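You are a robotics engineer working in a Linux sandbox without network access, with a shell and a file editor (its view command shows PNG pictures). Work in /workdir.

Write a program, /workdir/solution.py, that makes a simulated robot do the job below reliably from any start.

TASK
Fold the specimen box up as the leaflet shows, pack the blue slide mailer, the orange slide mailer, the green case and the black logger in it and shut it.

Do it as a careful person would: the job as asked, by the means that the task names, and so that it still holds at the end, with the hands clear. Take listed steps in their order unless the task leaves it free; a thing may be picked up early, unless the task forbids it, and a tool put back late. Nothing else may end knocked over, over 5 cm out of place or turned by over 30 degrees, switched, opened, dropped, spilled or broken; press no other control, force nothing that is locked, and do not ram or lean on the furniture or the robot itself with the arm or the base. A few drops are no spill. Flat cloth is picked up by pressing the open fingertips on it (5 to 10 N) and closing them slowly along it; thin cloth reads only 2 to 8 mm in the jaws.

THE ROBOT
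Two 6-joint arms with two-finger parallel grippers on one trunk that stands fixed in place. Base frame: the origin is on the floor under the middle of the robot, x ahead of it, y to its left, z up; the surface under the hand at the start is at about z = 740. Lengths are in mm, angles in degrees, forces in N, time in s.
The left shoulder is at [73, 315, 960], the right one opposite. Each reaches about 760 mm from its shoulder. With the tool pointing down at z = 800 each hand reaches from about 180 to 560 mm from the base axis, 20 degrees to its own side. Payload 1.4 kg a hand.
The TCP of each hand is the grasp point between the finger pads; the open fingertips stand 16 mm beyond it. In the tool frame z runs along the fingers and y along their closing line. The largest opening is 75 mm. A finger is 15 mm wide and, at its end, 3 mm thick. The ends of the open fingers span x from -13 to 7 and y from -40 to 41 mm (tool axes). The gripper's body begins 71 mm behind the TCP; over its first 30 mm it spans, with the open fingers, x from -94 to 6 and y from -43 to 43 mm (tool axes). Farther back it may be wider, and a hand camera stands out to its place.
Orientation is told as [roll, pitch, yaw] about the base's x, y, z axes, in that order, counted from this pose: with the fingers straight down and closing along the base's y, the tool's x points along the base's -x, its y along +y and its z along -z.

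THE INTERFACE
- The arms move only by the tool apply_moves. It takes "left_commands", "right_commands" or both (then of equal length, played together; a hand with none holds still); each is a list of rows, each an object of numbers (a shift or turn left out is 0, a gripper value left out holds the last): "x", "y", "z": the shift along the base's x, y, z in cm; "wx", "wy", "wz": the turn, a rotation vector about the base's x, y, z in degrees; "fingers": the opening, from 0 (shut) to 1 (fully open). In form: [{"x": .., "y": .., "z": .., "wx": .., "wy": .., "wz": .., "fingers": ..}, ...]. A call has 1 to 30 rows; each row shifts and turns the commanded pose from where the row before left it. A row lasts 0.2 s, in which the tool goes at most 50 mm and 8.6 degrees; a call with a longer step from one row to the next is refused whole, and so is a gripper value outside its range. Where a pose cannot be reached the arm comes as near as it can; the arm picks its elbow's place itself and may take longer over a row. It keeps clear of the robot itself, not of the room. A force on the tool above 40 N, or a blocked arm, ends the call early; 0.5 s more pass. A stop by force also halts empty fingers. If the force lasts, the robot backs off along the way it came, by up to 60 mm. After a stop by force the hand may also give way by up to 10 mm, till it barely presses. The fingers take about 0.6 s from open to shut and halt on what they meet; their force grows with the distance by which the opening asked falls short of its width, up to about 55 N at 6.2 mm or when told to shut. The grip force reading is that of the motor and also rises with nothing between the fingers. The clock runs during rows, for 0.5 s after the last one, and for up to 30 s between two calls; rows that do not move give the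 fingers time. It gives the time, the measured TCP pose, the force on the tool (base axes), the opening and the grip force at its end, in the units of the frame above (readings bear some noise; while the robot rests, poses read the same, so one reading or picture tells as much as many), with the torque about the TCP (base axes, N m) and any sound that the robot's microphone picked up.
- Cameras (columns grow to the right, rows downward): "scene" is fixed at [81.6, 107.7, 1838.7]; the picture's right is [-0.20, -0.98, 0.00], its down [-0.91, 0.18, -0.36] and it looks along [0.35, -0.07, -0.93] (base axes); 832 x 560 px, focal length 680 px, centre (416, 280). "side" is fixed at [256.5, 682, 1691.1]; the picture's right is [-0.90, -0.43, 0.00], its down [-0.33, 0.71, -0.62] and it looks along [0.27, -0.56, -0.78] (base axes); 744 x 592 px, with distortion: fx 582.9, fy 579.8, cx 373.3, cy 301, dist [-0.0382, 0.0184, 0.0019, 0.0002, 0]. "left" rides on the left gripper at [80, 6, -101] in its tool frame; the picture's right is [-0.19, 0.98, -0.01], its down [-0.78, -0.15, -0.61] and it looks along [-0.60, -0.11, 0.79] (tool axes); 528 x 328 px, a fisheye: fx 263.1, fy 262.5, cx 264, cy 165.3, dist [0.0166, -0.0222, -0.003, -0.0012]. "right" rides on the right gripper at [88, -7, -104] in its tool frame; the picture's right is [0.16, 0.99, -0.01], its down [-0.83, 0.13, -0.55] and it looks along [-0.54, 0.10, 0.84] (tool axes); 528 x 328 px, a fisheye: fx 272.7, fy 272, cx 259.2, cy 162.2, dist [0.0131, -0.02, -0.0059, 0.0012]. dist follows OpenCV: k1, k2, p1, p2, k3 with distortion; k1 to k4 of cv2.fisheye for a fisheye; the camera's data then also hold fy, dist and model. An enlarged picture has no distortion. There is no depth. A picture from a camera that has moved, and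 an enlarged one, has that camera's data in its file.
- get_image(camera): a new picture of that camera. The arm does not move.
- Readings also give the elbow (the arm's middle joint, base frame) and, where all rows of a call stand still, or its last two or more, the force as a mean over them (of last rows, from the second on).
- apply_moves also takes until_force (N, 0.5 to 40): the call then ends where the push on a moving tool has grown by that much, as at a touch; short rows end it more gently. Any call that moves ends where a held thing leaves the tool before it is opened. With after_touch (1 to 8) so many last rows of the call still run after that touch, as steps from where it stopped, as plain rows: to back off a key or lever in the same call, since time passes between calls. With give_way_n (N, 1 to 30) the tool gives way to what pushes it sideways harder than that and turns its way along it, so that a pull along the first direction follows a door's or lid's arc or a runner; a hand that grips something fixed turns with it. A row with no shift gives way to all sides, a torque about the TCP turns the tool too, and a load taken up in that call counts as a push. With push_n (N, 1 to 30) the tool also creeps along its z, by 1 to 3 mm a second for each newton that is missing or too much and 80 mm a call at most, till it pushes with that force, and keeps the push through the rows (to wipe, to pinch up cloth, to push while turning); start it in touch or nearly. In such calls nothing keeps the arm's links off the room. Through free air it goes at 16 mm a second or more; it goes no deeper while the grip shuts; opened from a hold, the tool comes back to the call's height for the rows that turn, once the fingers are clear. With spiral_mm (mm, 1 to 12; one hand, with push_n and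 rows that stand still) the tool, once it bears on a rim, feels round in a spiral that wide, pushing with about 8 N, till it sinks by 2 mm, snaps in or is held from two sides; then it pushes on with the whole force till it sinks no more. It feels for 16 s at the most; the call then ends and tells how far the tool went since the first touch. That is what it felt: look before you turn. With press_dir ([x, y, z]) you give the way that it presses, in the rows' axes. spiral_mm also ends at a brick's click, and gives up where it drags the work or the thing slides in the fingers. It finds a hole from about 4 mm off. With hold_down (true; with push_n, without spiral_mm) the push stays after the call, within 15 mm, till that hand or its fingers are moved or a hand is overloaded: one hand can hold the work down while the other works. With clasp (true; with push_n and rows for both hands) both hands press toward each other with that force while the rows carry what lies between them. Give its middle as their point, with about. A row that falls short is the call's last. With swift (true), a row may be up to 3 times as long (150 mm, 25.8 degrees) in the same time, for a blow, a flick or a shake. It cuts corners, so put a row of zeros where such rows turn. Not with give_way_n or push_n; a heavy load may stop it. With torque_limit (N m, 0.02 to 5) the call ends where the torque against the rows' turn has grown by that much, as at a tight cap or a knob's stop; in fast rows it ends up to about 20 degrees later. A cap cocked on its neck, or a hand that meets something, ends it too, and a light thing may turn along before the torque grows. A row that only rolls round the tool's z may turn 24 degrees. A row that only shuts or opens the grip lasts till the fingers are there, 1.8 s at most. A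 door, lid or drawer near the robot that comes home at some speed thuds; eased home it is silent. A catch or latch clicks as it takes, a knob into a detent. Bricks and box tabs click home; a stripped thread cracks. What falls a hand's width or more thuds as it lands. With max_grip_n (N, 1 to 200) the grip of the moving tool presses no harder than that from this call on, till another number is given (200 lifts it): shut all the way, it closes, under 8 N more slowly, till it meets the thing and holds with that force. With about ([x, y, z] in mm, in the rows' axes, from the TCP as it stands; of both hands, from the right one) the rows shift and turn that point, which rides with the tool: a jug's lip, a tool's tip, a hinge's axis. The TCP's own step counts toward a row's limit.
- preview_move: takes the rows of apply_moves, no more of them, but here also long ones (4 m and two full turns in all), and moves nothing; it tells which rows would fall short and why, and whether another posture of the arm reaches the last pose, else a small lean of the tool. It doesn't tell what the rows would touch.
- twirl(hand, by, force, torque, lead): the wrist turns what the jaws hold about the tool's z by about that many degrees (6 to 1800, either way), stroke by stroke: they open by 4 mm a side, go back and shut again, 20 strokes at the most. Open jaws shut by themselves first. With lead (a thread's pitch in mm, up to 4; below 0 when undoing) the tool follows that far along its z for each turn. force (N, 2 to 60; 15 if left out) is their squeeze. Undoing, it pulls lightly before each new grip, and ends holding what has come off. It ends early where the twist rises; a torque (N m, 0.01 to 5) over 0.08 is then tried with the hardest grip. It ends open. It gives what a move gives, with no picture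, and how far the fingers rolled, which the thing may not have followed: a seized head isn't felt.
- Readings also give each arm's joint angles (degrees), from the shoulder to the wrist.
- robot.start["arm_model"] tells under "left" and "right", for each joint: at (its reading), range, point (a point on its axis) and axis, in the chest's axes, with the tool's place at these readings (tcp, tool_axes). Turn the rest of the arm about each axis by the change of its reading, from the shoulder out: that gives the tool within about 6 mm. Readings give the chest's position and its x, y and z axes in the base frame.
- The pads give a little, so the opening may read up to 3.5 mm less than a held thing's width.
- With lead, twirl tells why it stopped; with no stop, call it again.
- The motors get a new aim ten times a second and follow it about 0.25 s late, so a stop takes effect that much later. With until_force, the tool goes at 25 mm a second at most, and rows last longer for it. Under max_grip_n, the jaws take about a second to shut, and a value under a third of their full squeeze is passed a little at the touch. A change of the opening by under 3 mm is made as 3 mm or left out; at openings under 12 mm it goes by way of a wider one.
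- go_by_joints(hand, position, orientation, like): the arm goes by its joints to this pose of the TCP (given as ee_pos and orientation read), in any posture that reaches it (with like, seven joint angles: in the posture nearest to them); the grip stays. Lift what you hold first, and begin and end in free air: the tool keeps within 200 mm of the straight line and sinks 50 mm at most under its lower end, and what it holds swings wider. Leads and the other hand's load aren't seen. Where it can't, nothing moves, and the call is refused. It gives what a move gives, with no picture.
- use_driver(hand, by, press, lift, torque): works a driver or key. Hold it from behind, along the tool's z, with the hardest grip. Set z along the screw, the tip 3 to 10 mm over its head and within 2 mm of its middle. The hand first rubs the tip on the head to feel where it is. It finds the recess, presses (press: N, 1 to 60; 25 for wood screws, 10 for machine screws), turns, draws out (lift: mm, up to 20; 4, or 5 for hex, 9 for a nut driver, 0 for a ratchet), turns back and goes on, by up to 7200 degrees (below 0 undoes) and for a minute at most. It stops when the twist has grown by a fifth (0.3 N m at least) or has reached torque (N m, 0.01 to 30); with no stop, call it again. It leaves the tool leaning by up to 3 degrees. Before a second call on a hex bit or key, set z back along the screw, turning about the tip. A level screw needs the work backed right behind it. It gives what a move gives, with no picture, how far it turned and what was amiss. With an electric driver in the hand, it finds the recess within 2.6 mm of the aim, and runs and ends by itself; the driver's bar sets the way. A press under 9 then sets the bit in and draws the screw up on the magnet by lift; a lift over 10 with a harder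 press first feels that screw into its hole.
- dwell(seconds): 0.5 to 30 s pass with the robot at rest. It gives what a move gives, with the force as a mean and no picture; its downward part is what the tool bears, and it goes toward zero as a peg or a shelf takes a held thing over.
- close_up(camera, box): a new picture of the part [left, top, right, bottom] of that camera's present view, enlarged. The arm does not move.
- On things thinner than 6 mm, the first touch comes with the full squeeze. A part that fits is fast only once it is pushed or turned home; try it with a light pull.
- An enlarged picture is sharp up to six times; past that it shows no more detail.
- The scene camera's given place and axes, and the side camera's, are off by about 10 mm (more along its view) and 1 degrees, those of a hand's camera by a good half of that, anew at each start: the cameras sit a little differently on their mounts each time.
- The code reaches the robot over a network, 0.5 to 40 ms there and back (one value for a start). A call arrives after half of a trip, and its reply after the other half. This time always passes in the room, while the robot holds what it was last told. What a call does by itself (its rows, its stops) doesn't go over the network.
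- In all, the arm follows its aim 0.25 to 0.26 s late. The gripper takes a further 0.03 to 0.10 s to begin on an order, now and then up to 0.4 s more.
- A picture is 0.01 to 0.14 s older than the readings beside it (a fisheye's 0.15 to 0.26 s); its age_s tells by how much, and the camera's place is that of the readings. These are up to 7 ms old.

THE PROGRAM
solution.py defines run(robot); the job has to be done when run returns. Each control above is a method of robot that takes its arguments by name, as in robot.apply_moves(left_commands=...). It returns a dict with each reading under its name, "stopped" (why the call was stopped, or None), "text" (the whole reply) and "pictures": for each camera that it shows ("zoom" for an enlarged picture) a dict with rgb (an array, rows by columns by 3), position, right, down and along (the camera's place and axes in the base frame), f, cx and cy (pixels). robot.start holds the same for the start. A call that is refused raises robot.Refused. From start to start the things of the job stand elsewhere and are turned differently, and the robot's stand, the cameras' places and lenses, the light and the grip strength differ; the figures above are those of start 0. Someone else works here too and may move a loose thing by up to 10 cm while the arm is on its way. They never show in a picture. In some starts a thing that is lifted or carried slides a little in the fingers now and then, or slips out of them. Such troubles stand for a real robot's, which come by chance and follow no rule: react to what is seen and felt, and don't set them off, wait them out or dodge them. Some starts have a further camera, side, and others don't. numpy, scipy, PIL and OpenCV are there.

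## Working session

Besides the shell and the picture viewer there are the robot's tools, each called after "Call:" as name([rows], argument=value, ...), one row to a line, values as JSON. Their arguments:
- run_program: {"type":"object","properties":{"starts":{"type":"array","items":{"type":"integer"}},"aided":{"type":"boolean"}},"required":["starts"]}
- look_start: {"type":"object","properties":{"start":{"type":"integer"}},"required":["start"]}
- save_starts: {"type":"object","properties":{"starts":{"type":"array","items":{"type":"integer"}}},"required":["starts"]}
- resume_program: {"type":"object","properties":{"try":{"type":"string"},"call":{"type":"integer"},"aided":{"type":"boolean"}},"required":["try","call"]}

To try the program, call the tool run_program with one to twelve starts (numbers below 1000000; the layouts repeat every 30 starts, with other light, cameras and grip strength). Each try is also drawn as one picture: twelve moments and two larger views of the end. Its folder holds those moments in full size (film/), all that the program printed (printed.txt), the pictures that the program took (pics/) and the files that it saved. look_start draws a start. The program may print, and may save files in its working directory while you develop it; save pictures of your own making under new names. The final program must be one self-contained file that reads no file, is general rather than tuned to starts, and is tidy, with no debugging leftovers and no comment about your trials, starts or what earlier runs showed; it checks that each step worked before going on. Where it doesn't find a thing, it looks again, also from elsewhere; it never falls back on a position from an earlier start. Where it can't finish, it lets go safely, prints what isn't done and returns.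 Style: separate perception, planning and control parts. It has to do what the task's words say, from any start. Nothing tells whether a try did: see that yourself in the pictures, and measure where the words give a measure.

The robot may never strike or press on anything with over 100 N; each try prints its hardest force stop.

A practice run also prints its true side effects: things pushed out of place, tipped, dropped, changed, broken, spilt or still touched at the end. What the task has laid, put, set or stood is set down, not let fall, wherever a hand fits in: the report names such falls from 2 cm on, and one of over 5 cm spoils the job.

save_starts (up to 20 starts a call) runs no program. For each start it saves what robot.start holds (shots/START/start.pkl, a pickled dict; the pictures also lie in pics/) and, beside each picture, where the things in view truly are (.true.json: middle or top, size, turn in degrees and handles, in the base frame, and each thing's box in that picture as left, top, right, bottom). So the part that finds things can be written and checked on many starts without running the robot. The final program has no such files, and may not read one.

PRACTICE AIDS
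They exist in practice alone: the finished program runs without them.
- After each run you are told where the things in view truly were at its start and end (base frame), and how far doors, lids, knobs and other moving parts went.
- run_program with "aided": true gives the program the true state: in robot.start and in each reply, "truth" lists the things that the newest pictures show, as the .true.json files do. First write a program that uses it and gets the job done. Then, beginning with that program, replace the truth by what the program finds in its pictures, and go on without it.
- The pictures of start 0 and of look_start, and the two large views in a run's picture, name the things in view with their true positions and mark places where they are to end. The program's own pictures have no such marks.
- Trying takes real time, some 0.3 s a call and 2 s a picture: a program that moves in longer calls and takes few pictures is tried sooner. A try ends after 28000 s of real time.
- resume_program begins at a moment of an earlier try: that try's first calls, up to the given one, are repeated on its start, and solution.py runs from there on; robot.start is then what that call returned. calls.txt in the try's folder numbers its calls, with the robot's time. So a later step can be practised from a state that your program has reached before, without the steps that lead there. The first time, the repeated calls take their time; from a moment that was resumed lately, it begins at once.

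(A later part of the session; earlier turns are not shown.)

```bash
cd /workdir && cat src/a_geometry.py src/c_clearance.py
```

```text
"""Folds the specimen box, packs the four items into it and shuts it.

Parts: geometry (arm and box models), perception, planning, control and the job itself.
Lengths are in mm, angles in degrees, forces in N.
"""
import re
from collections import namedtuple

import cv2
import numpy as np
from scipy.ndimage import map_coordinates
from scipy.optimize import least_squares

# ======================================================================================
# Geometry: vectors, arm model
# ======================================================================================

HANDS = ('left', 'right')
SIDE = {'left': 1, 'right': -1}
U, V, W = np.eye(3)
TIP = np.array([0, 0, 17.0])                    # end of the shut fingers, tool frame
WRIST = np.array([-44.0, 0, -166.3])            # wrist centre, tool frame
UPPER_ARM, FOREARM, WRIST_LINK, ELBOW_CRANK = 264.0, 252.2, 74.0, 13.76
JOINT_LOW = np.array([-148, -88, 2, -88, 2, -118.0])
JOINT_HIGH = np.array([173, 118, 175, 88, 178, 118.0])
JOINT_STIFFNESS = np.array([80, 80, 80, 10, 10, 10.0])      # N m / rad
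FULL_OPENING = 75.0


class Trouble(Exception):
    """A step of the job did not work."""


def vec(*values):
    return np.array(values, float)


def unit(v):
    return np.asarray(v, float) / np.linalg.norm(v)


def cross(a, b):
    return np.array([a[1] * b[2] - a[2] * b[1], a[2] * b[0] - a[0] * b[2], a[0] * b[1] - a[1] * b[0]])


def sin(degrees):
    return np.sin(np.radians(degrees))


def cos(degrees):
    return np.cos(np.radians(degrees))


def heading(v):
    return np.degrees(np.arctan2(v[1], v[0]))


def wrap(degrees):
    return (degrees + 180) % 360 - 180


def rot(turn):
    """Rotation matrix of a rotation vector."""
    return cv2.Rodrigues(np.radians(np.asarray(turn, float)))[0]


def turn_of(R):
    """Rotation vector of a rotation matrix."""
    return np.degrees(cv2.Rodrigues(np.ascontiguousarray(R))[0].ravel())


def tool_axes(along, camera):
    """Tool orientation with the fingers along a direction and the camera toward another."""
    z = unit(along)
    x = unit(camera - z * (camera @ z))
    return np.stack([x, cross(z, x), z], 1)


def read_pose(reply, hand):
    roll, pitch, yaw = reply[hand + '_orientation']
    R = rot(yaw * W) @ rot(pitch * V) @ rot(roll * U) @ np.diag([-1.0, 1, -1])
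    return np.array(reply[hand + '_ee_pos'], float), R


def shoulder(hand):
    return vec(60, 300 * SIDE[hand], 960)


def inverse(hand, p, R):
    """Joint angles of a TCP pose, and how much room they leave (below 0: out of reach)."""
    s = SIDE[hand]
    d = p + R @ WRIST - shoulder(hand)
    azimuth = heading(d)
    out, across = vec(cos(azimuth), sin(azimuth), 0), vec(-sin(azimuth), cos(azimuth), 0)
    z = R[:, 2]
    pitch = (np.degrees(np.arctan2(z @ out, z[2])) + 30) % 360 - 30
    a, b = np.hypot(d[0], d[1]) - 20 - WRIST_LINK * sin(pitch), d[2] - WRIST_LINK * cos(pitch)
    span = np.hypot(a, b)
    bend = np.degrees(np.arccos(np.clip((span ** 2 - UPPER_ARM ** 2 - FOREARM ** 2) / (2 * UPPER_ARM * FOREARM), -1, 1)))
    q2 = np.degrees(np.arctan2(a, b) - np.arctan2(FOREARM * sin(bend), UPPER_ARM + FOREARM * cos(bend)))
    q3 = bend + ELBOW_CRANK
    q5 = 90 + s * np.degrees(np.arcsin(np.clip(z @ across, -1, 1)))
    t = R.T @ (sin(pitch) * W - cos(pitch) * out)
    q = vec(-s * azimuth, q2, q3, pitch - q2 - q3, q5, -s * np.degrees(np.arctan2(t[1], -t[0])))
    return q, min((q - JOINT_LOW).min(), (JOINT_HIGH - q).min(), (UPPER_ARM + FOREARM - span) / 2)


Chain = namedtuple('Chain', 'p R points axes')


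def forward(hand, q):
    """TCP pose, and a point and the axis of every joint."""
    s = SIDE[hand]
    out = vec(cos(q[0]), -s * sin(q[0]), 0)
    across = cross(W, out)

    def toward(pitch):
        return sin(pitch) * out + cos(pitch) * W

    pitch = q[1] + q[2] + q[3]
    root = shoulder(hand) + 20 * out
    elbow = root + UPPER_ARM * toward(q[1])
    cuff = elbow + FOREARM * toward(q[1] + q[2] - ELBOW_CRANK)
    wrist = cuff + WRIST_LINK * toward(pitch)
    z = sin(q[4]) * toward(pitch) - s * cos(q[4]) * across
    swing = toward(pitch - 90)
    x = -cos(q[5]) * swing + s * sin(q[5]) * cross(z, swing)
    R = np.stack([x, cross(z, x), z], 1)
    points = np.array([shoulder(hand), root, elbow, cuff, wrist, wrist])
    axes = np.array([-s * W, across, across, across, s * swing, -s * z])
    return Chain(wrist - R @ WRIST, R, points, axes)


class Aim(namedtuple('Aim', 'p R force torque')):
    """Where a tool truly is to be, and the force and torque (about the TCP) that it is to exert."""

    @staticmethod
    def of(point, R, at=TIP, force=(0, 0, 0)):
        """The tool's point `at` lies at `point` and exerts `force`."""
        force = np.asarray(force, float)
        return Aim(point - R @ at, R, force, cross(R @ at, force))

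    def point(self, at=TIP):
        return self.p + self.R @ at

    def shifted(self, shift):
        return self._replace(p=self.p + shift)

    def backed(self, distance):
        return self.pushing((0, 0, 0)).shifted(-distance * self.R[:, 2])

    def pushing(self, force, at=TIP):
        return Aim.of(self.point(at), self.R, at, force)

    def blend(self, other, k):
        R = rot(k * turn_of(other.R @ self.R.T)) @ self.R
        return Aim(self.p + k * (other.p - self.p), R, self.force + k * (other.force - self.force),
                   self.torque + k * (other.torque - self.torque))


def load_deflection(hand, q, aim):
    """How far the soft joints must be commanded past `q` to exert the aim's load."""
    chain = forward(hand, q)
    moments = np.cross(chain.p - chain.points, aim.force) + aim.torque
    return np.degrees((moments * chain.axes).sum(1) / 1000 / JOINT_STIFFNESS)


# ======================================================================================
# Geometry: box model
#
# Box frame: origin in the middle of the base, v toward the lid, w up, and u across, away from
# the robot in the working pose. The box is symmetric, so this frame may be a mirrored one.
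# ======================================================================================

CARD = 1.5                                      # half the card's thickness
Panel = namedtuple('Panel', 'parent hinge out outline')
SLOTS = [np.array([(31.8, -77.2), (31.8, -72.5), (69, -72.5), (69, -77.2)]) * (s, 1) for s in (1, -1)]


def build_panels():
    def symmetric(*half):
        return np.array(list(half) + [(-u, v) for u, v in half[::-1]], float)

    panels = {
        'base': Panel(None, 0 * U, U, symmetric((91.5, -81.5), (91.5, 81.5))),
        'front': Panel('base', -81.55 * V, -V, symmetric((92.8, -132.6), (92.8, -87.5), (91.5, -81.5))),
        'ridge': Panel('front', -132.6 * V, -V, symmetric((88.1, -139.4), (88.4, -132.6))),
        'inner': Panel('ridge', -139.4 * V, -V, symmetric(
            (32.7, -188.6), (35, -191.6), (65.7, -191.6), (68, -188.6), (85.5, -188.6), (88.1, -139.4))),
        'back': Panel('base', 81.55 * V, V, symmetric((91.5, 81.5), (91.4, 132.5))),
        'lid': Panel('back', 132.5 * V, V, symmetric((87.1, 132.5), (87.1, 139), (87.1, 279.2), (87.1, 285.5))),
        'flap': Panel('lid', 285.5 * V, V, symmetric((81, 285.5), (70.2, 328))),
    }
    side = np.array([(91.5, -78.1), (142.3, -78.1), (142.3, 78.1), (91.5, 78.1)])
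    ear = np.array([(94.9, 78.1), (140.2, 78.1), (140.2, 117.5), (130.1, 137.2), (94.9, 137.2)])
    wing = np.array([(87.1, 139), (96.2, 141.6), (103.2, 146.3), (112, 155.4), (121.3, 169.7), (129.4, 186.2),
                     (129.4, 262), (87.1, 279.2)])
    for name, s in (('far', 1), ('near', -1)):
        panels[name + ' side'] = Panel('base', 91.5 * s * U, s * U, side * (s, 1))
        panels[name + ' front ear'] = Panel(name + ' side', vec(91.5 * s, -78.1, 0), -V, ear * (s, -1))
        panels[name + ' back ear'] = Panel(name + ' side', vec(91.5 * s, 78.1, 0), V, ear * (s, 1))
        panels[name + ' wing'] = Panel('lid', 87.1 * s * U, s * U, wing * (s, 1))
    return panels


PANELS = build_panels()


class Box:
    """The pose of the box's base and the fold angle of every other panel."""

    def __init__(self, R, t, angles=None):
        self.R, self.t = R, t
        self.angles = dict.fromkeys(PANELS, 0.0) if angles is None else angles
        self._frames = {'base': (R, t)}

    def frame(self, name):
        """Map from the flat blank to the room for the points of a panel."""
        if name not in self._frames:
            panel = PANELS[name]
            R, t = self.frame(panel.parent)
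            fold = rot(self.angles[name] * cross(panel.out, W))
            self._frames[name] = R @ fold, t + R @ (panel.hinge - fold @ panel.hinge)
        return self._frames[name]

    def point(self, flat, name='base'):
        R, t = self.frame(name)
        return np.asarray(flat, float) @ R.T + t

    def way(self, flat, name='base'):
        return np.asarray(flat, float) @ self.frame(name)[0].T

    def local(self, point):
        return (point - self.t) @ self.R

    def folded(self, angles):
        return Box(self.R, self.t, {**self.angles, **angles})

    def moved(self, shift=0.0, turn=(0, 0, 0), about=None):
        """Turned about a point of the room (its own middle if none is given), then shifted."""
        about, R = self.t if about is None else about, rot(turn)
        return Box(R @ self.R, about + R @ (self.t - about) + shift, self.angles)

    def tipped(self, name, angle):
        """Turned about the crease of a panel that stays where it is, till that crease has this angle."""
        R, t = self.frame(name)
        flat = Box(np.eye(3), np.zeros(3), {**self.angles, name: angle})
        R1, t1 = flat.frame(name)
        return Box(R @ R1.T, t - R @ R1.T @ t1, flat.angles)

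    def rolled(self, angle):
        """Stood on the foot of one side wall, the far side (below 0: the near side) raised by an angle."""
        return self.moved(turn=angle * cross(self.way(U), W), about=self.point(vec(-93 * np.sign(angle), 0, -CARD)))

    def pitched(self, angle):
        """Stood on the foot of the front wall, the lid's end raised by an angle."""
        return self.moved(turn=angle * cross(self.way(V), W), about=self.point(vec(0, -83, -CARD)))

    def aim(self, point, along, camera, name='base', force=(0, 0, 0), at=TIP):
        """An aim told in the flat coordinates of a panel."""
        R = tool_axes(self.way(along, name), self.way(camera, name))
        return Aim.of(self.point(point, name), R, at, self.way(force, name))
# ======================================================================================
# Planning: clearances and paths through free air
# ======================================================================================

# Capsules (link, one end, other end, radius). Links: upper arm, forearm, wrist, hand, two fingers.
CAPSULES = [(0, (0, 0, 0), (264, 0, 0), 45), (1, (0, 0, 0), (15, 0, 55), 50), (1, (30, 0, 55), (252, 0, 0), 36),
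            (2, (0, -15, 0), (0, 15, 0), 36), (2, (74, 0, 45), (74, 0, 75), 36), (2, (25, 0, 45), (50, 0, 70), 32),
            (3, (-44, 0, -166), (-44, 0, -95), 33), (3, (-80, 26, -76), (-8, 26, -76), 21),
            (3, (-80, -26, -76), (-8, -26, -76), 21), (3, (-14, 0, -115), (85, 0, -113), 10),
            (3, (95, 0, -112), (96, 0, -111), 22)]
CAPSULES += [(link, *c) for link in (4, 5) for c in (
    ((0, 2, 14), (0, 12, -55), 8), ((-10, 3, 5), (-50, 10, -45), 8), ((-85, 10, -60), (0, 15, -58), 15))]
CAPSULE_LINK = np.array([c[0] for c in CAPSULES])
CAPSULE_ENDS = np.array([c[1:3] for c in CAPSULES], float)
CAPSULE_RADIUS = np.array([c[3] for c in CAPSULES], float)
FINGERS_FROM = 11
PLATE_MIDDLE, PLATE_HALF = vec(40, 0, 853), vec(122, 427, 42)       # the plate that carries the arms


def finger_skin():
    """Points on one finger, its pad at y = 0."""
    points = []
    for depth in np.arange(0, 55, 4.0):
        back, front, thick = -6 - 0.94 * depth, 6 + 0.1 * depth, 3 + 0.3 * depth
        points += [(x, y, 17 - depth) for x in np.linspace(back, front, 4) for y in (0, thick)]
    return np.array(points)


FINGER_SKIN = finger_skin()


def link_frames(hand, q, opening):
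    chain = forward(hand, q)
    joints, across = chain.points[1:5], chain.axes[1]
    origins, frames = list(joints[:3]), []
    for a, b in zip(joints, joints[1:]):
        x = unit(b - a)
        frames.append(np.stack([x, across, cross(x, across)], 1))
    half = chain.R[:, 1] * opening / 2
    origins += [chain.p, chain.p + half, chain.p - half]
    frames += [chain.R, chain.R, chain.R * vec(1, -1, 1)]
    return np.array(origins), np.array(frames)


class Posture:
    """The space that an arm takes up."""

    def __init__(self, hand, q, opening):
        origins, frames = link_frames(hand, q, opening)
        self.ends = origins[CAPSULE_LINK, None] + np.einsum('kij,knj->kni', frames[CAPSULE_LINK], CAPSULE_ENDS)
        self.fingers = np.vstack([FINGER_SKIN @ frames[k].T + origins[k] for k in (4, 5)])

    def balls(self, fine=False):
        """Centres and radii of balls that fill the arm; with `fine`, the fingers' true skin is used."""
        keep = np.arange(len(CAPSULES)) > 1
        if fine:
            keep[FINGERS_FROM:] = False
            keep[[-1, -4]] = True
        a, b = self.ends[keep, 0], self.ends[keep, 1]
        centres = (a + (b - a) * np.linspace(0, 1, 7)[:, None, None]).reshape(-1, 3)
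        radii = np.tile(CAPSULE_RADIUS[keep], 7)
        if fine:
            return np.vstack([centres, self.fingers]), np.r_[radii, np.zeros(len(self.fingers))]
        return centres, radii

    def gap_to_arm(self, other):
        a, c = self.ends[:, None, 0], other.ends[None, :, 0]
        d1, d2, r = self.ends[:, None, 1] - a, other.ends[None, :, 1] - c, a - c
        l1, l2, b = (d1 * d1).sum(-1), (d2 * d2).sum(-1), (d1 * d2).sum(-1)
        r1, r2 = (d1 * r).sum(-1), (d2 * r).sum(-1)
        s = np.clip((b * r2 - r1 * l2) / np.maximum(l1 * l2 - b * b, 1e-9), 0, 1)
        t = np.clip((b * s + r2) / l2, 0, 1)
        s = np.clip((b * t - r1) / l1, 0, 1)
        distance = np.linalg.norm(r + d1 * s[..., None] - d2 * t[..., None], axis=-1)
        return (distance - CAPSULE_RADIUS[:, None] - CAPSULE_RADIUS).min()

    def gap_to_block(self, middle, half, R=np.eye(3), fine=False):
        centres, radii = self.balls(fine)
        beyond = np.abs((centres - middle) @ R) - half
        return (np.linalg.norm(np.maximum(beyond, 0), axis=1) + np.minimum(beyond.max(1), 0) - radii).min()

    def gap_to_plate(self):
        return self.gap_to_block(PLATE_MIDDLE, PLATE_HALF)

    def gap_to_level(self, height):
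        centres, radii = self.balls(fine=True)
        return (centres[:, 2] - radii).min() - height

    def gap_to_panel(self, box, name):
        low, high = PANELS[name].outline.min(0), PANELS[name].outline.max(0)
        middle = box.point([*(low + high) / 2, 0], name)
        return self.gap_to_block(middle, vec(*(high - low) / 2, CARD), box.frame(name)[0], fine=True)

    def gap_to_box(self, box, but=()):
        return min(self.gap_to_panel(box, name) for name in PANELS if name not in but)


class Room:
    """What is known of the things around the arms."""

    def __init__(self):
        self.table = None                       # height of the table top
        self.box = None
        self.blocks = {}                        # name: (middle, half size, axes) of things to keep off

    def gaps(self, posture, other):
        """For each obstacle, how much more room a travelling arm has than it needs."""
        gaps = [posture.gap_to_arm(other) - 28, posture.gap_to_plate() - 28, posture.gap_to_level(self.table) - 35]
        gaps += [posture.gap_to_block(*block) - 20 for block in self.blocks.values()]
        if self.box is not None:
            gaps.append(posture.gap_to_box(self.box) - 20)
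        return np.array(gaps)


def parked(hand):
    """A pose at the robot's side from which the arm hides nothing."""
    return Aim.of(vec(270, 400 * SIDE[hand], 925), tool_axes(-W, vec(-1, 0, 0)))


def joint_line(q0, q1, stride=1.0):
    count = int(np.ceil((np.abs(q1 - q0) / vec(4, 4, 4, 7, 7, 7)).max() / stride + 1e-6))
    return q0 + (q1 - q0) * np.linspace(0, 1, count + 1)[1:, None]


def free_path(hand, q0, q1, opening, other, room):
    """Joint angles along a way through free air, or None."""
    def gaps(q):
        return room.gaps(Posture(hand, q, opening), other)

    def raised(q, height):
        p, R = forward(hand, q)[:2]
        inward = unit((shoulder(hand) - p) * vec(1, 1, 0))
        for pull in (0, 30, 60):
            higher, reach = inverse(hand, p + height * W + pull * inward, R)
            if reach > 2:
                return higher
        return q

    def clear(a, b):
        key = a.tobytes() + b.tobytes()
        if key not in known:
            known[key] = all((gaps(q) >= needed(q)).all() for q in joint_line(a, b, 0.6)[::-1])
        return known[key]

    def needed(q):
        return np.minimum(0, np.minimum(*(g - 3 + 0.5 * np.abs(q - end)[:3].max() for g, end in ends)))

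    known, ends = {}, [(gaps(q0), q0), (gaps(q1), q1)]
    rest = inverse(hand, *parked(hand)[:2])[0]
    routes = [[]]
    for height in (40, 90, 150):
        a, b = raised(q0, height), raised(q1, height)
        routes += [[a], [b], [a, b], [a, rest, b]]
    chance = np.random.default_rng(0)
    for _ in range(150):
        middle = (q0 + q1 + rest) / 3 + chance.normal(size=6) * vec(20, 15, 15, 20, 20, 40)
        routes.append([raised(q0, 40), np.clip(middle, JOINT_LOW + 8, JOINT_HIGH - 8), raised(q1, 40)])
    for route in routes:
        stops = [q0, *route, q1]
        if all(clear(a, b) for a, b in zip(stops, stops[1:])):
            return np.vstack([joint_line(a, b) for a, b in zip(stops, stops[1:])])
    return None
```

```bash
cd /workdir && cat src/d_grips.py src/e_control.py
```

```text
# ======================================================================================
# Planning: grips on the card
# ======================================================================================


class Grip(namedtuple('Grip', 'panel point along camera')):
    """A pinch on a panel: place of the fingertips, their direction and the camera's side, in flat coordinates."""

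    def on(self, box, force=(0, 0, 0)):
        return box.aim(self.point, self.along, self.camera, self.panel).pushing(force)


def leaning(direction, toward, angle):
    """The direction of fingers whose hand leans over toward one side."""
    return cos(angle) * direction - sin(angle) * toward


def wall_grip(name, end, lean, v=0.0, depth=26.0):
    """On a side wall, by the hand at that end of the box (1: the lid's, -1: the front)."""
    out = PANELS[name].out
    return Grip(name, (142.3 - depth) * out + v * V, leaning(-out, end * V, lean), end * V)


def ear_grip(name, lean=0.0):
    """On an ear's top edge. The wrist's range decides on which side the camera is."""
    panel = PANELS[name]
    top = PANELS[panel.parent].out
    near = top @ U < 0
    point = 126 * top + (78.1 + (38 if near else 44)) * panel.out
    return Grip(name, point, leaning(-top, panel.out, lean), -panel.out if near else panel.out)


def wing_grip(name):
    """On a wing's front end."""
    out = PANELS[name].out
    return Grip(name, 113 * out + 243 * V, leaning(-out, V, 68), V - out)


FRONT_GRIP = Grip('front', vec(0, -105, 3.4), V, -U)            # on the finished, double front wall
FLAP_GRIP = Grip('flap', vec(0, 304, 0), leaning(-V, -U, 25), -U)


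def propped(flat, tool):
    """The state of a blank that stands on its far crease with its near wall in the fingers, and that grip."""
    tip, along = flat.local(tool.point()) - 91.5 * U, tool.R[:, 2] @ flat.R
    a, d = tip[::2], unit(along[::2])
    to_crease = -(a @ d) - np.sqrt(max((a @ d) ** 2 - a @ a + 183 ** 2, 0))
    to_crease = np.clip(to_crease, 10, 45)
    tipped = heading((a + to_crease * d) * (-1, 1))
    box = flat.tipped('far side', tipped).folded({'near side': heading(d * (1, -1)) - tipped})
    return box, wall_grip('near side', 1, np.degrees(np.arcsin(-along[1])), tip[1], 50.8 - to_crease)


def touching(hand, point, force=(0, 0, 0)):
    """Shut fingertips on a point, the hand leaning toward its shoulder as far as the reach needs."""
    inward = (shoulder(hand) - point) * vec(1, 1, 0)
    lean = np.interp(np.linalg.norm(inward), (380, 700), (8, 52))
    return Aim.of(point, tool_axes(leaning(-W, unit(inward), lean), inward), TIP + 6 * U, force)


def springs_back_to(angle, held=0.0):
    """The angle that a crease keeps after it was held at another for so many seconds."""
    return np.interp(held, (0, 4, 12, 30), (0.54, 0.59, 0.61, 0.64)) * max(angle - 11, 0)


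def steps(start, end, step):
    """Values after `start` up to `end`, about `step` apart."""
    return np.linspace(start, end, max(1, int(np.ceil(abs(end - start) / step))) + 1)[1:]
# ======================================================================================
# Control
# ======================================================================================

FRICTION_LAG = vec(0.35, 0.3, 0.35, 0.35, 0.4, 0.3)     # how far each joint trails its command
ROW_SHIFT, ROW_TURN, ROWS_PER_CALL = 45.0, 8.0, 30
Command = namedtuple('Command', 'p R opening')


class Dropped(Trouble):
    """A held thing left the fingers."""


class Arm:
    """Turns true aims into commands for one soft, slightly misread arm."""

    def __init__(self, hand, reply):
        self.hand = hand
        self.offsets = np.zeros(6)              # true joint angles minus read ones
        self.opening = reply[hand + '_grip_width']
        self.rebase(reply)

    def rebase(self, reply):
        """Takes the place where the arm stands as its aim."""
        self.sent = read_pose(reply, self.hand)
        self.lead = np.zeros(6)
        self.q = self.joints(reply)
        self.aim = Aim.of(*forward(self.hand, self.q)[:2], at=np.zeros(3))

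    def joints(self, reply):
        return inverse(self.hand, *read_pose(reply, self.hand))[0] + self.offsets

    def command(self, aim):
        """The commanded pose and opening that bring the tool to an aim."""
        q, room = inverse(self.hand, aim.p, aim.R)
        if room < 0:
            raise Trouble(f'the {self.hand} hand cannot reach {aim.point().round()}')
        self.lead = np.clip(self.lead + 1.5 * (q - self.q), -FRICTION_LAG, FRICTION_LAG)
        self.q, self.aim = q, aim
        return Command(*forward(self.hand, q + load_deflection(self.hand, q, aim) + self.lead - self.offsets)[:2], self.opening)

    def posture(self):
        return Posture(self.hand, self.q, self.opening)


class Arms:
    """Moves both arms along aims and keeps the newest readings."""

    def __init__(self, robot):
        self.robot, self.reply = robot, robot.start
        self.arm = {hand: Arm(hand, self.reply) for hand in HANDS}
        self.clicks = 0                         # how many have been heard so far

    def call(self, control, **arguments):
        reply = getattr(self.robot, control)(**arguments)
        if 'left_ee_pos' in reply:
            self.reply = reply
        self.clicks += sum(line.count('click') for line in reply['text'].splitlines() if line.startswith('heard'))
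        return reply

    def aim(self, hand):
        return self.arm[hand].aim

    def where(self, hand):
        """Where the tool truly is."""
        return Aim.of(*forward(hand, self.arm[hand].joints(self.reply))[:2], at=np.zeros(3))

    def width(self, hand):
        return self.reply[hand + '_grip_width']

    def force(self, hand):
        return np.array(self.reply[hand + '_contact_force'], float)

    def wait(self, seconds):
        while seconds > 0:
            self.call('dwell', seconds=float(np.clip(seconds, 0.5, 30)))
            seconds -= 30

    def grip(self, hand, opening, rest=4, **options):
        self.move({hand: []}, {hand: opening}, rest=rest, **options)

    def insist(self, hand, way, most, tolerance=2.0):
        """Pushes harder along a direction, by `most` at the most, till the fingertips are at their aim."""
        aim, extra = self.aim(hand), 0.0
        for _ in range(6):
            short = (aim.point() - self.where(hand).point()) @ way
            if short < tolerance or extra >= most:
                break
            extra = min(extra + 0.5 + 0.3 * short, most)
            self.move({hand: [aim.pushing(aim.force + extra * way)]})
        return extra

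    def move(self, paths, openings=None, speed=100.0, turning=35.0, rest=1, laden=False, **options):
        """Plays lists of aims, the hands' k-th aims together. An opening is a number, or a list with one per aim.

        Card that slides off a finger is no reason to stop; with `laden`, a thing that leaves the fingers is.
        """
        before = {hand: dict(vars(self.arm[hand])) for hand in paths}
        try:
            plan = self._plan(paths, openings or {}, speed, turning)
        except Trouble:
            for hand, state in before.items():
                vars(self.arm[hand]).update(state)
            raise
        still = plan[-1] if plan else {hand: Command(*self.arm[hand].sent, self.arm[hand].opening) for hand in paths}
        self._play(plan + [still] * rest, laden, options)

    def _plan(self, paths, openings, speed, turning):
        plan, widths = [], {}
        for hand, width in openings.items():
            if np.ndim(width):
                widths[hand] = list(width)
            else:
                self.arm[hand].opening = width
        for k in range(max(len(path) for path in paths.values())):
            legs = {hand: (self.aim(hand), path[k] if k < len(path) else self.aim(hand)) for hand, path in paths.items()}
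            ramps = {hand: (self.arm[hand].opening, w[min(k, len(w) - 1)]) for hand, w in widths.items()}
            count = max(self._rows_needed(a, b, speed, turning) for a, b in legs.values())
            for part in np.arange(1, count + 1) / count:
                for hand, (a, b) in ramps.items():
                    self.arm[hand].opening = a + (b - a) * part
                plan.append(self._commands({hand: a.blend(b, part) for hand, (a, b) in legs.items()}))
        return plan

    def _commands(self, aims):
        return {hand: self.arm[hand].command(aim) for hand, aim in aims.items()}

    @staticmethod
    def _rows_needed(a, b, speed, turning):
        seconds = max(np.linalg.norm(b.point() - a.point()) / speed, np.linalg.norm(turn_of(b.R @ a.R.T)) / turning,
                      np.linalg.norm(b.force - a.force) / 15)
        return max(1, int(np.ceil(seconds / 0.2 - 0.1)))

    def _short_rows(self, plan):
        """The plan with steps put in wherever one is too long for a row."""
        short, last = [], {hand: self.arm[hand].sent for hand in plan[0]}
        for commands in plan:
            legs = {hand: (c.p - last[hand][0], turn_of(c.R @ last[hand][1].T)) for hand, c in commands.items()}
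            count = int(max(max(np.linalg.norm(shift) / ROW_SHIFT, np.linalg.norm(turn) / ROW_TURN)
                            for shift, turn in legs.values())) + 1
            for part in np.arange(1, count + 1) / count:
                short.append({hand: Command(last[hand][0] + part * shift, rot(part * turn) @ last[hand][1], commands[hand].opening)
                              for hand, (shift, turn) in legs.items()})
            last = commands
        return short

    def _row(self, hand, command):
        p, R = self.arm[hand].sent
        self.arm[hand].sent = command[:2]
        values = (*(command.p - p) / 10, *turn_of(command.R @ R.T), np.clip(command.opening / FULL_OPENING, 0, 1))
        return dict(zip(('x', 'y', 'z', 'wx', 'wy', 'wz', 'fingers'), map(float, values)))

    def _play(self, plan, laden, options):
        while plan:
            plan = self._short_rows(plan)
            part, hands = plan[:ROWS_PER_CALL], list(plan[0])
            rows = {hand + '_commands': [self._row(hand, commands[hand]) for commands in part] for hand in hands}
            reply = self.call('apply_moves', **rows, **options)
            stop = reply['stopped'] or ''
            if 'held thing left' in stop and not laden:
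                idle = {hand: Command(*arm.sent, arm.opening) for hand, arm in self.arm.items()}
                row = re.search(r'row (\d+)', stop)
                done = min(int(row.group(1)) if row else len(part), len(plan) - 1)
                plan = [{**idle, **commands} for commands in plan[done:]]
                for hand, arm in self.arm.items():
                    arm.sent = read_pose(reply, hand)
            elif stop or 'out of reach' in reply['text']:
                for hand in HANDS if stop else hands:
                    self.arm[hand].rebase(reply)
                raise (Dropped if 'held thing left' in stop else Trouble)('a move ended early: ' + (stop or 'out of reach'))
            else:
                plan = plan[ROWS_PER_CALL:]
```

```bash
cd /workdir && cat src/f_hands.py
```

```text
class Hands:
    """The basic acts of the two hands on the box."""

    def __init__(self, arms, room):
        self.arms, self.room = arms, room
        self.grips = {}                         # hand: its grip on the box

    def travel(self, hand, aim, opening=None):
        """Through free air to an aim."""
        arm, other = self.arms.arm[hand], self.arms.arm[HANDS[hand == 'left']]
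        opening = arm.opening if opening is None else opening
        goal, reach = inverse(hand, aim.p, aim.R)
        path = free_path(hand, arm.q, goal, max(opening, arm.opening), other.posture(), self.room) if reach >= 0 else None
        if path is None:
            raise Trouble(f'the {hand} hand has no way to {aim.point().round()}')
        aims = [Aim.of(*forward(hand, q)[:2], at=np.zeros(3)) for q in path]
        self.arms.move({hand: aims}, {hand: opening}, speed=220, turning=45)

    def park(self, *hands):
        for hand in hands:
            self.travel(hand, parked(hand))

    def press(self, hand, aim, force):
        """Sets the shut fingertips down and presses."""
        self.travel(hand, aim.shifted(45 * W), 0)
        self.arms.move({hand: [aim.shifted(6 * W), aim.pushing(-force * W)]}, speed=60)

    def lift_off(self, *hands, height=50):
        eased = {hand: self.arms.aim(hand).pushing(0 * W) for hand in hands}
        self.arms.move({hand: [aim, aim.shifted(height * W)] for hand, aim in eased.items()})

    def pinch(self, hand, grip, folded=None, opening=FULL_OPENING, standoff=50):
        """Takes a panel between the fingers. With `folded`, shutting them also brings the box to that state."""
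        box = self.room.box
        folded = box if folded is None else folded
        aim = grip.on(folded)
        across, panel = aim.R[:, 1], PANELS[grip.panel]
        outward = PANELS[panel.parent].out if grip.panel.endswith(' ear') else panel.out
        edge = grip.point + ((panel.outline @ outward[:2]).max() - grip.point @ outward) * outward
        swing = box.point(edge, grip.panel) - folded.point(edge, grip.panel)
        room = max(opening / 2 - 11, 0)
        around = aim.shifted(swing - np.clip(swing @ across, -room, room) * across)
        self.travel(hand, around.backed(standoff), opening)
        self.arms.move({hand: [around]}, speed=70)
        self.arms.move({hand: [around.blend(aim, k) for k in steps(0, 1, 0.2)]}, {hand: opening * steps(1, 0, 0.2)}, rest=4)
        dragged = (self.arms.where(hand).point() - aim.point()) @ folded.frame(grip.panel)[0]
        self.grips[hand], self.room.box = grip._replace(point=grip.point + dragged * vec(1, 1, 0)), folded

    def carry(self, boxes, **pace):
        """Brings the box through these states with the hands that hold it."""
        self.arms.move({hand: [grip.on(box) for box in boxes] for hand, grip in self.grips.items()}, **pace)
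        self.room.box = boxes[-1]

    def slide(self, R, t):
        """Slides the held box over the table to a pose."""
        box = self.room.box
        turn, shift = wrap(heading(R[:, 0]) - heading(box.R[:, 0])), (t - box.t) * vec(1, 1, 0)
        self.carry([box.moved(k * shift, k * turn * W) for k in steps(0, 1, 0.2)], speed=70)

    def fold(self, name, angle):
        """Turns a pinched panel about its crease."""
        box = self.room.box
        self.carry([box.folded({name: a}) for a in steps(box.angles[name], angle, 6)])

    def crease(self, name, angle, seconds):
        """Holds a pinched panel folded too far, so that it keeps the fold, and eases it back."""
        self.fold(name, angle)
        self.arms.wait(seconds)
        self.fold(name, springs_back_to(angle, seconds))

    def release(self, hand, opening=30, standoff=55):
        del self.grips[hand]
        self.arms.grip(hand, opening, rest=3)
        self.arms.move({hand: [self.arms.aim(hand).backed(standoff)]})
```

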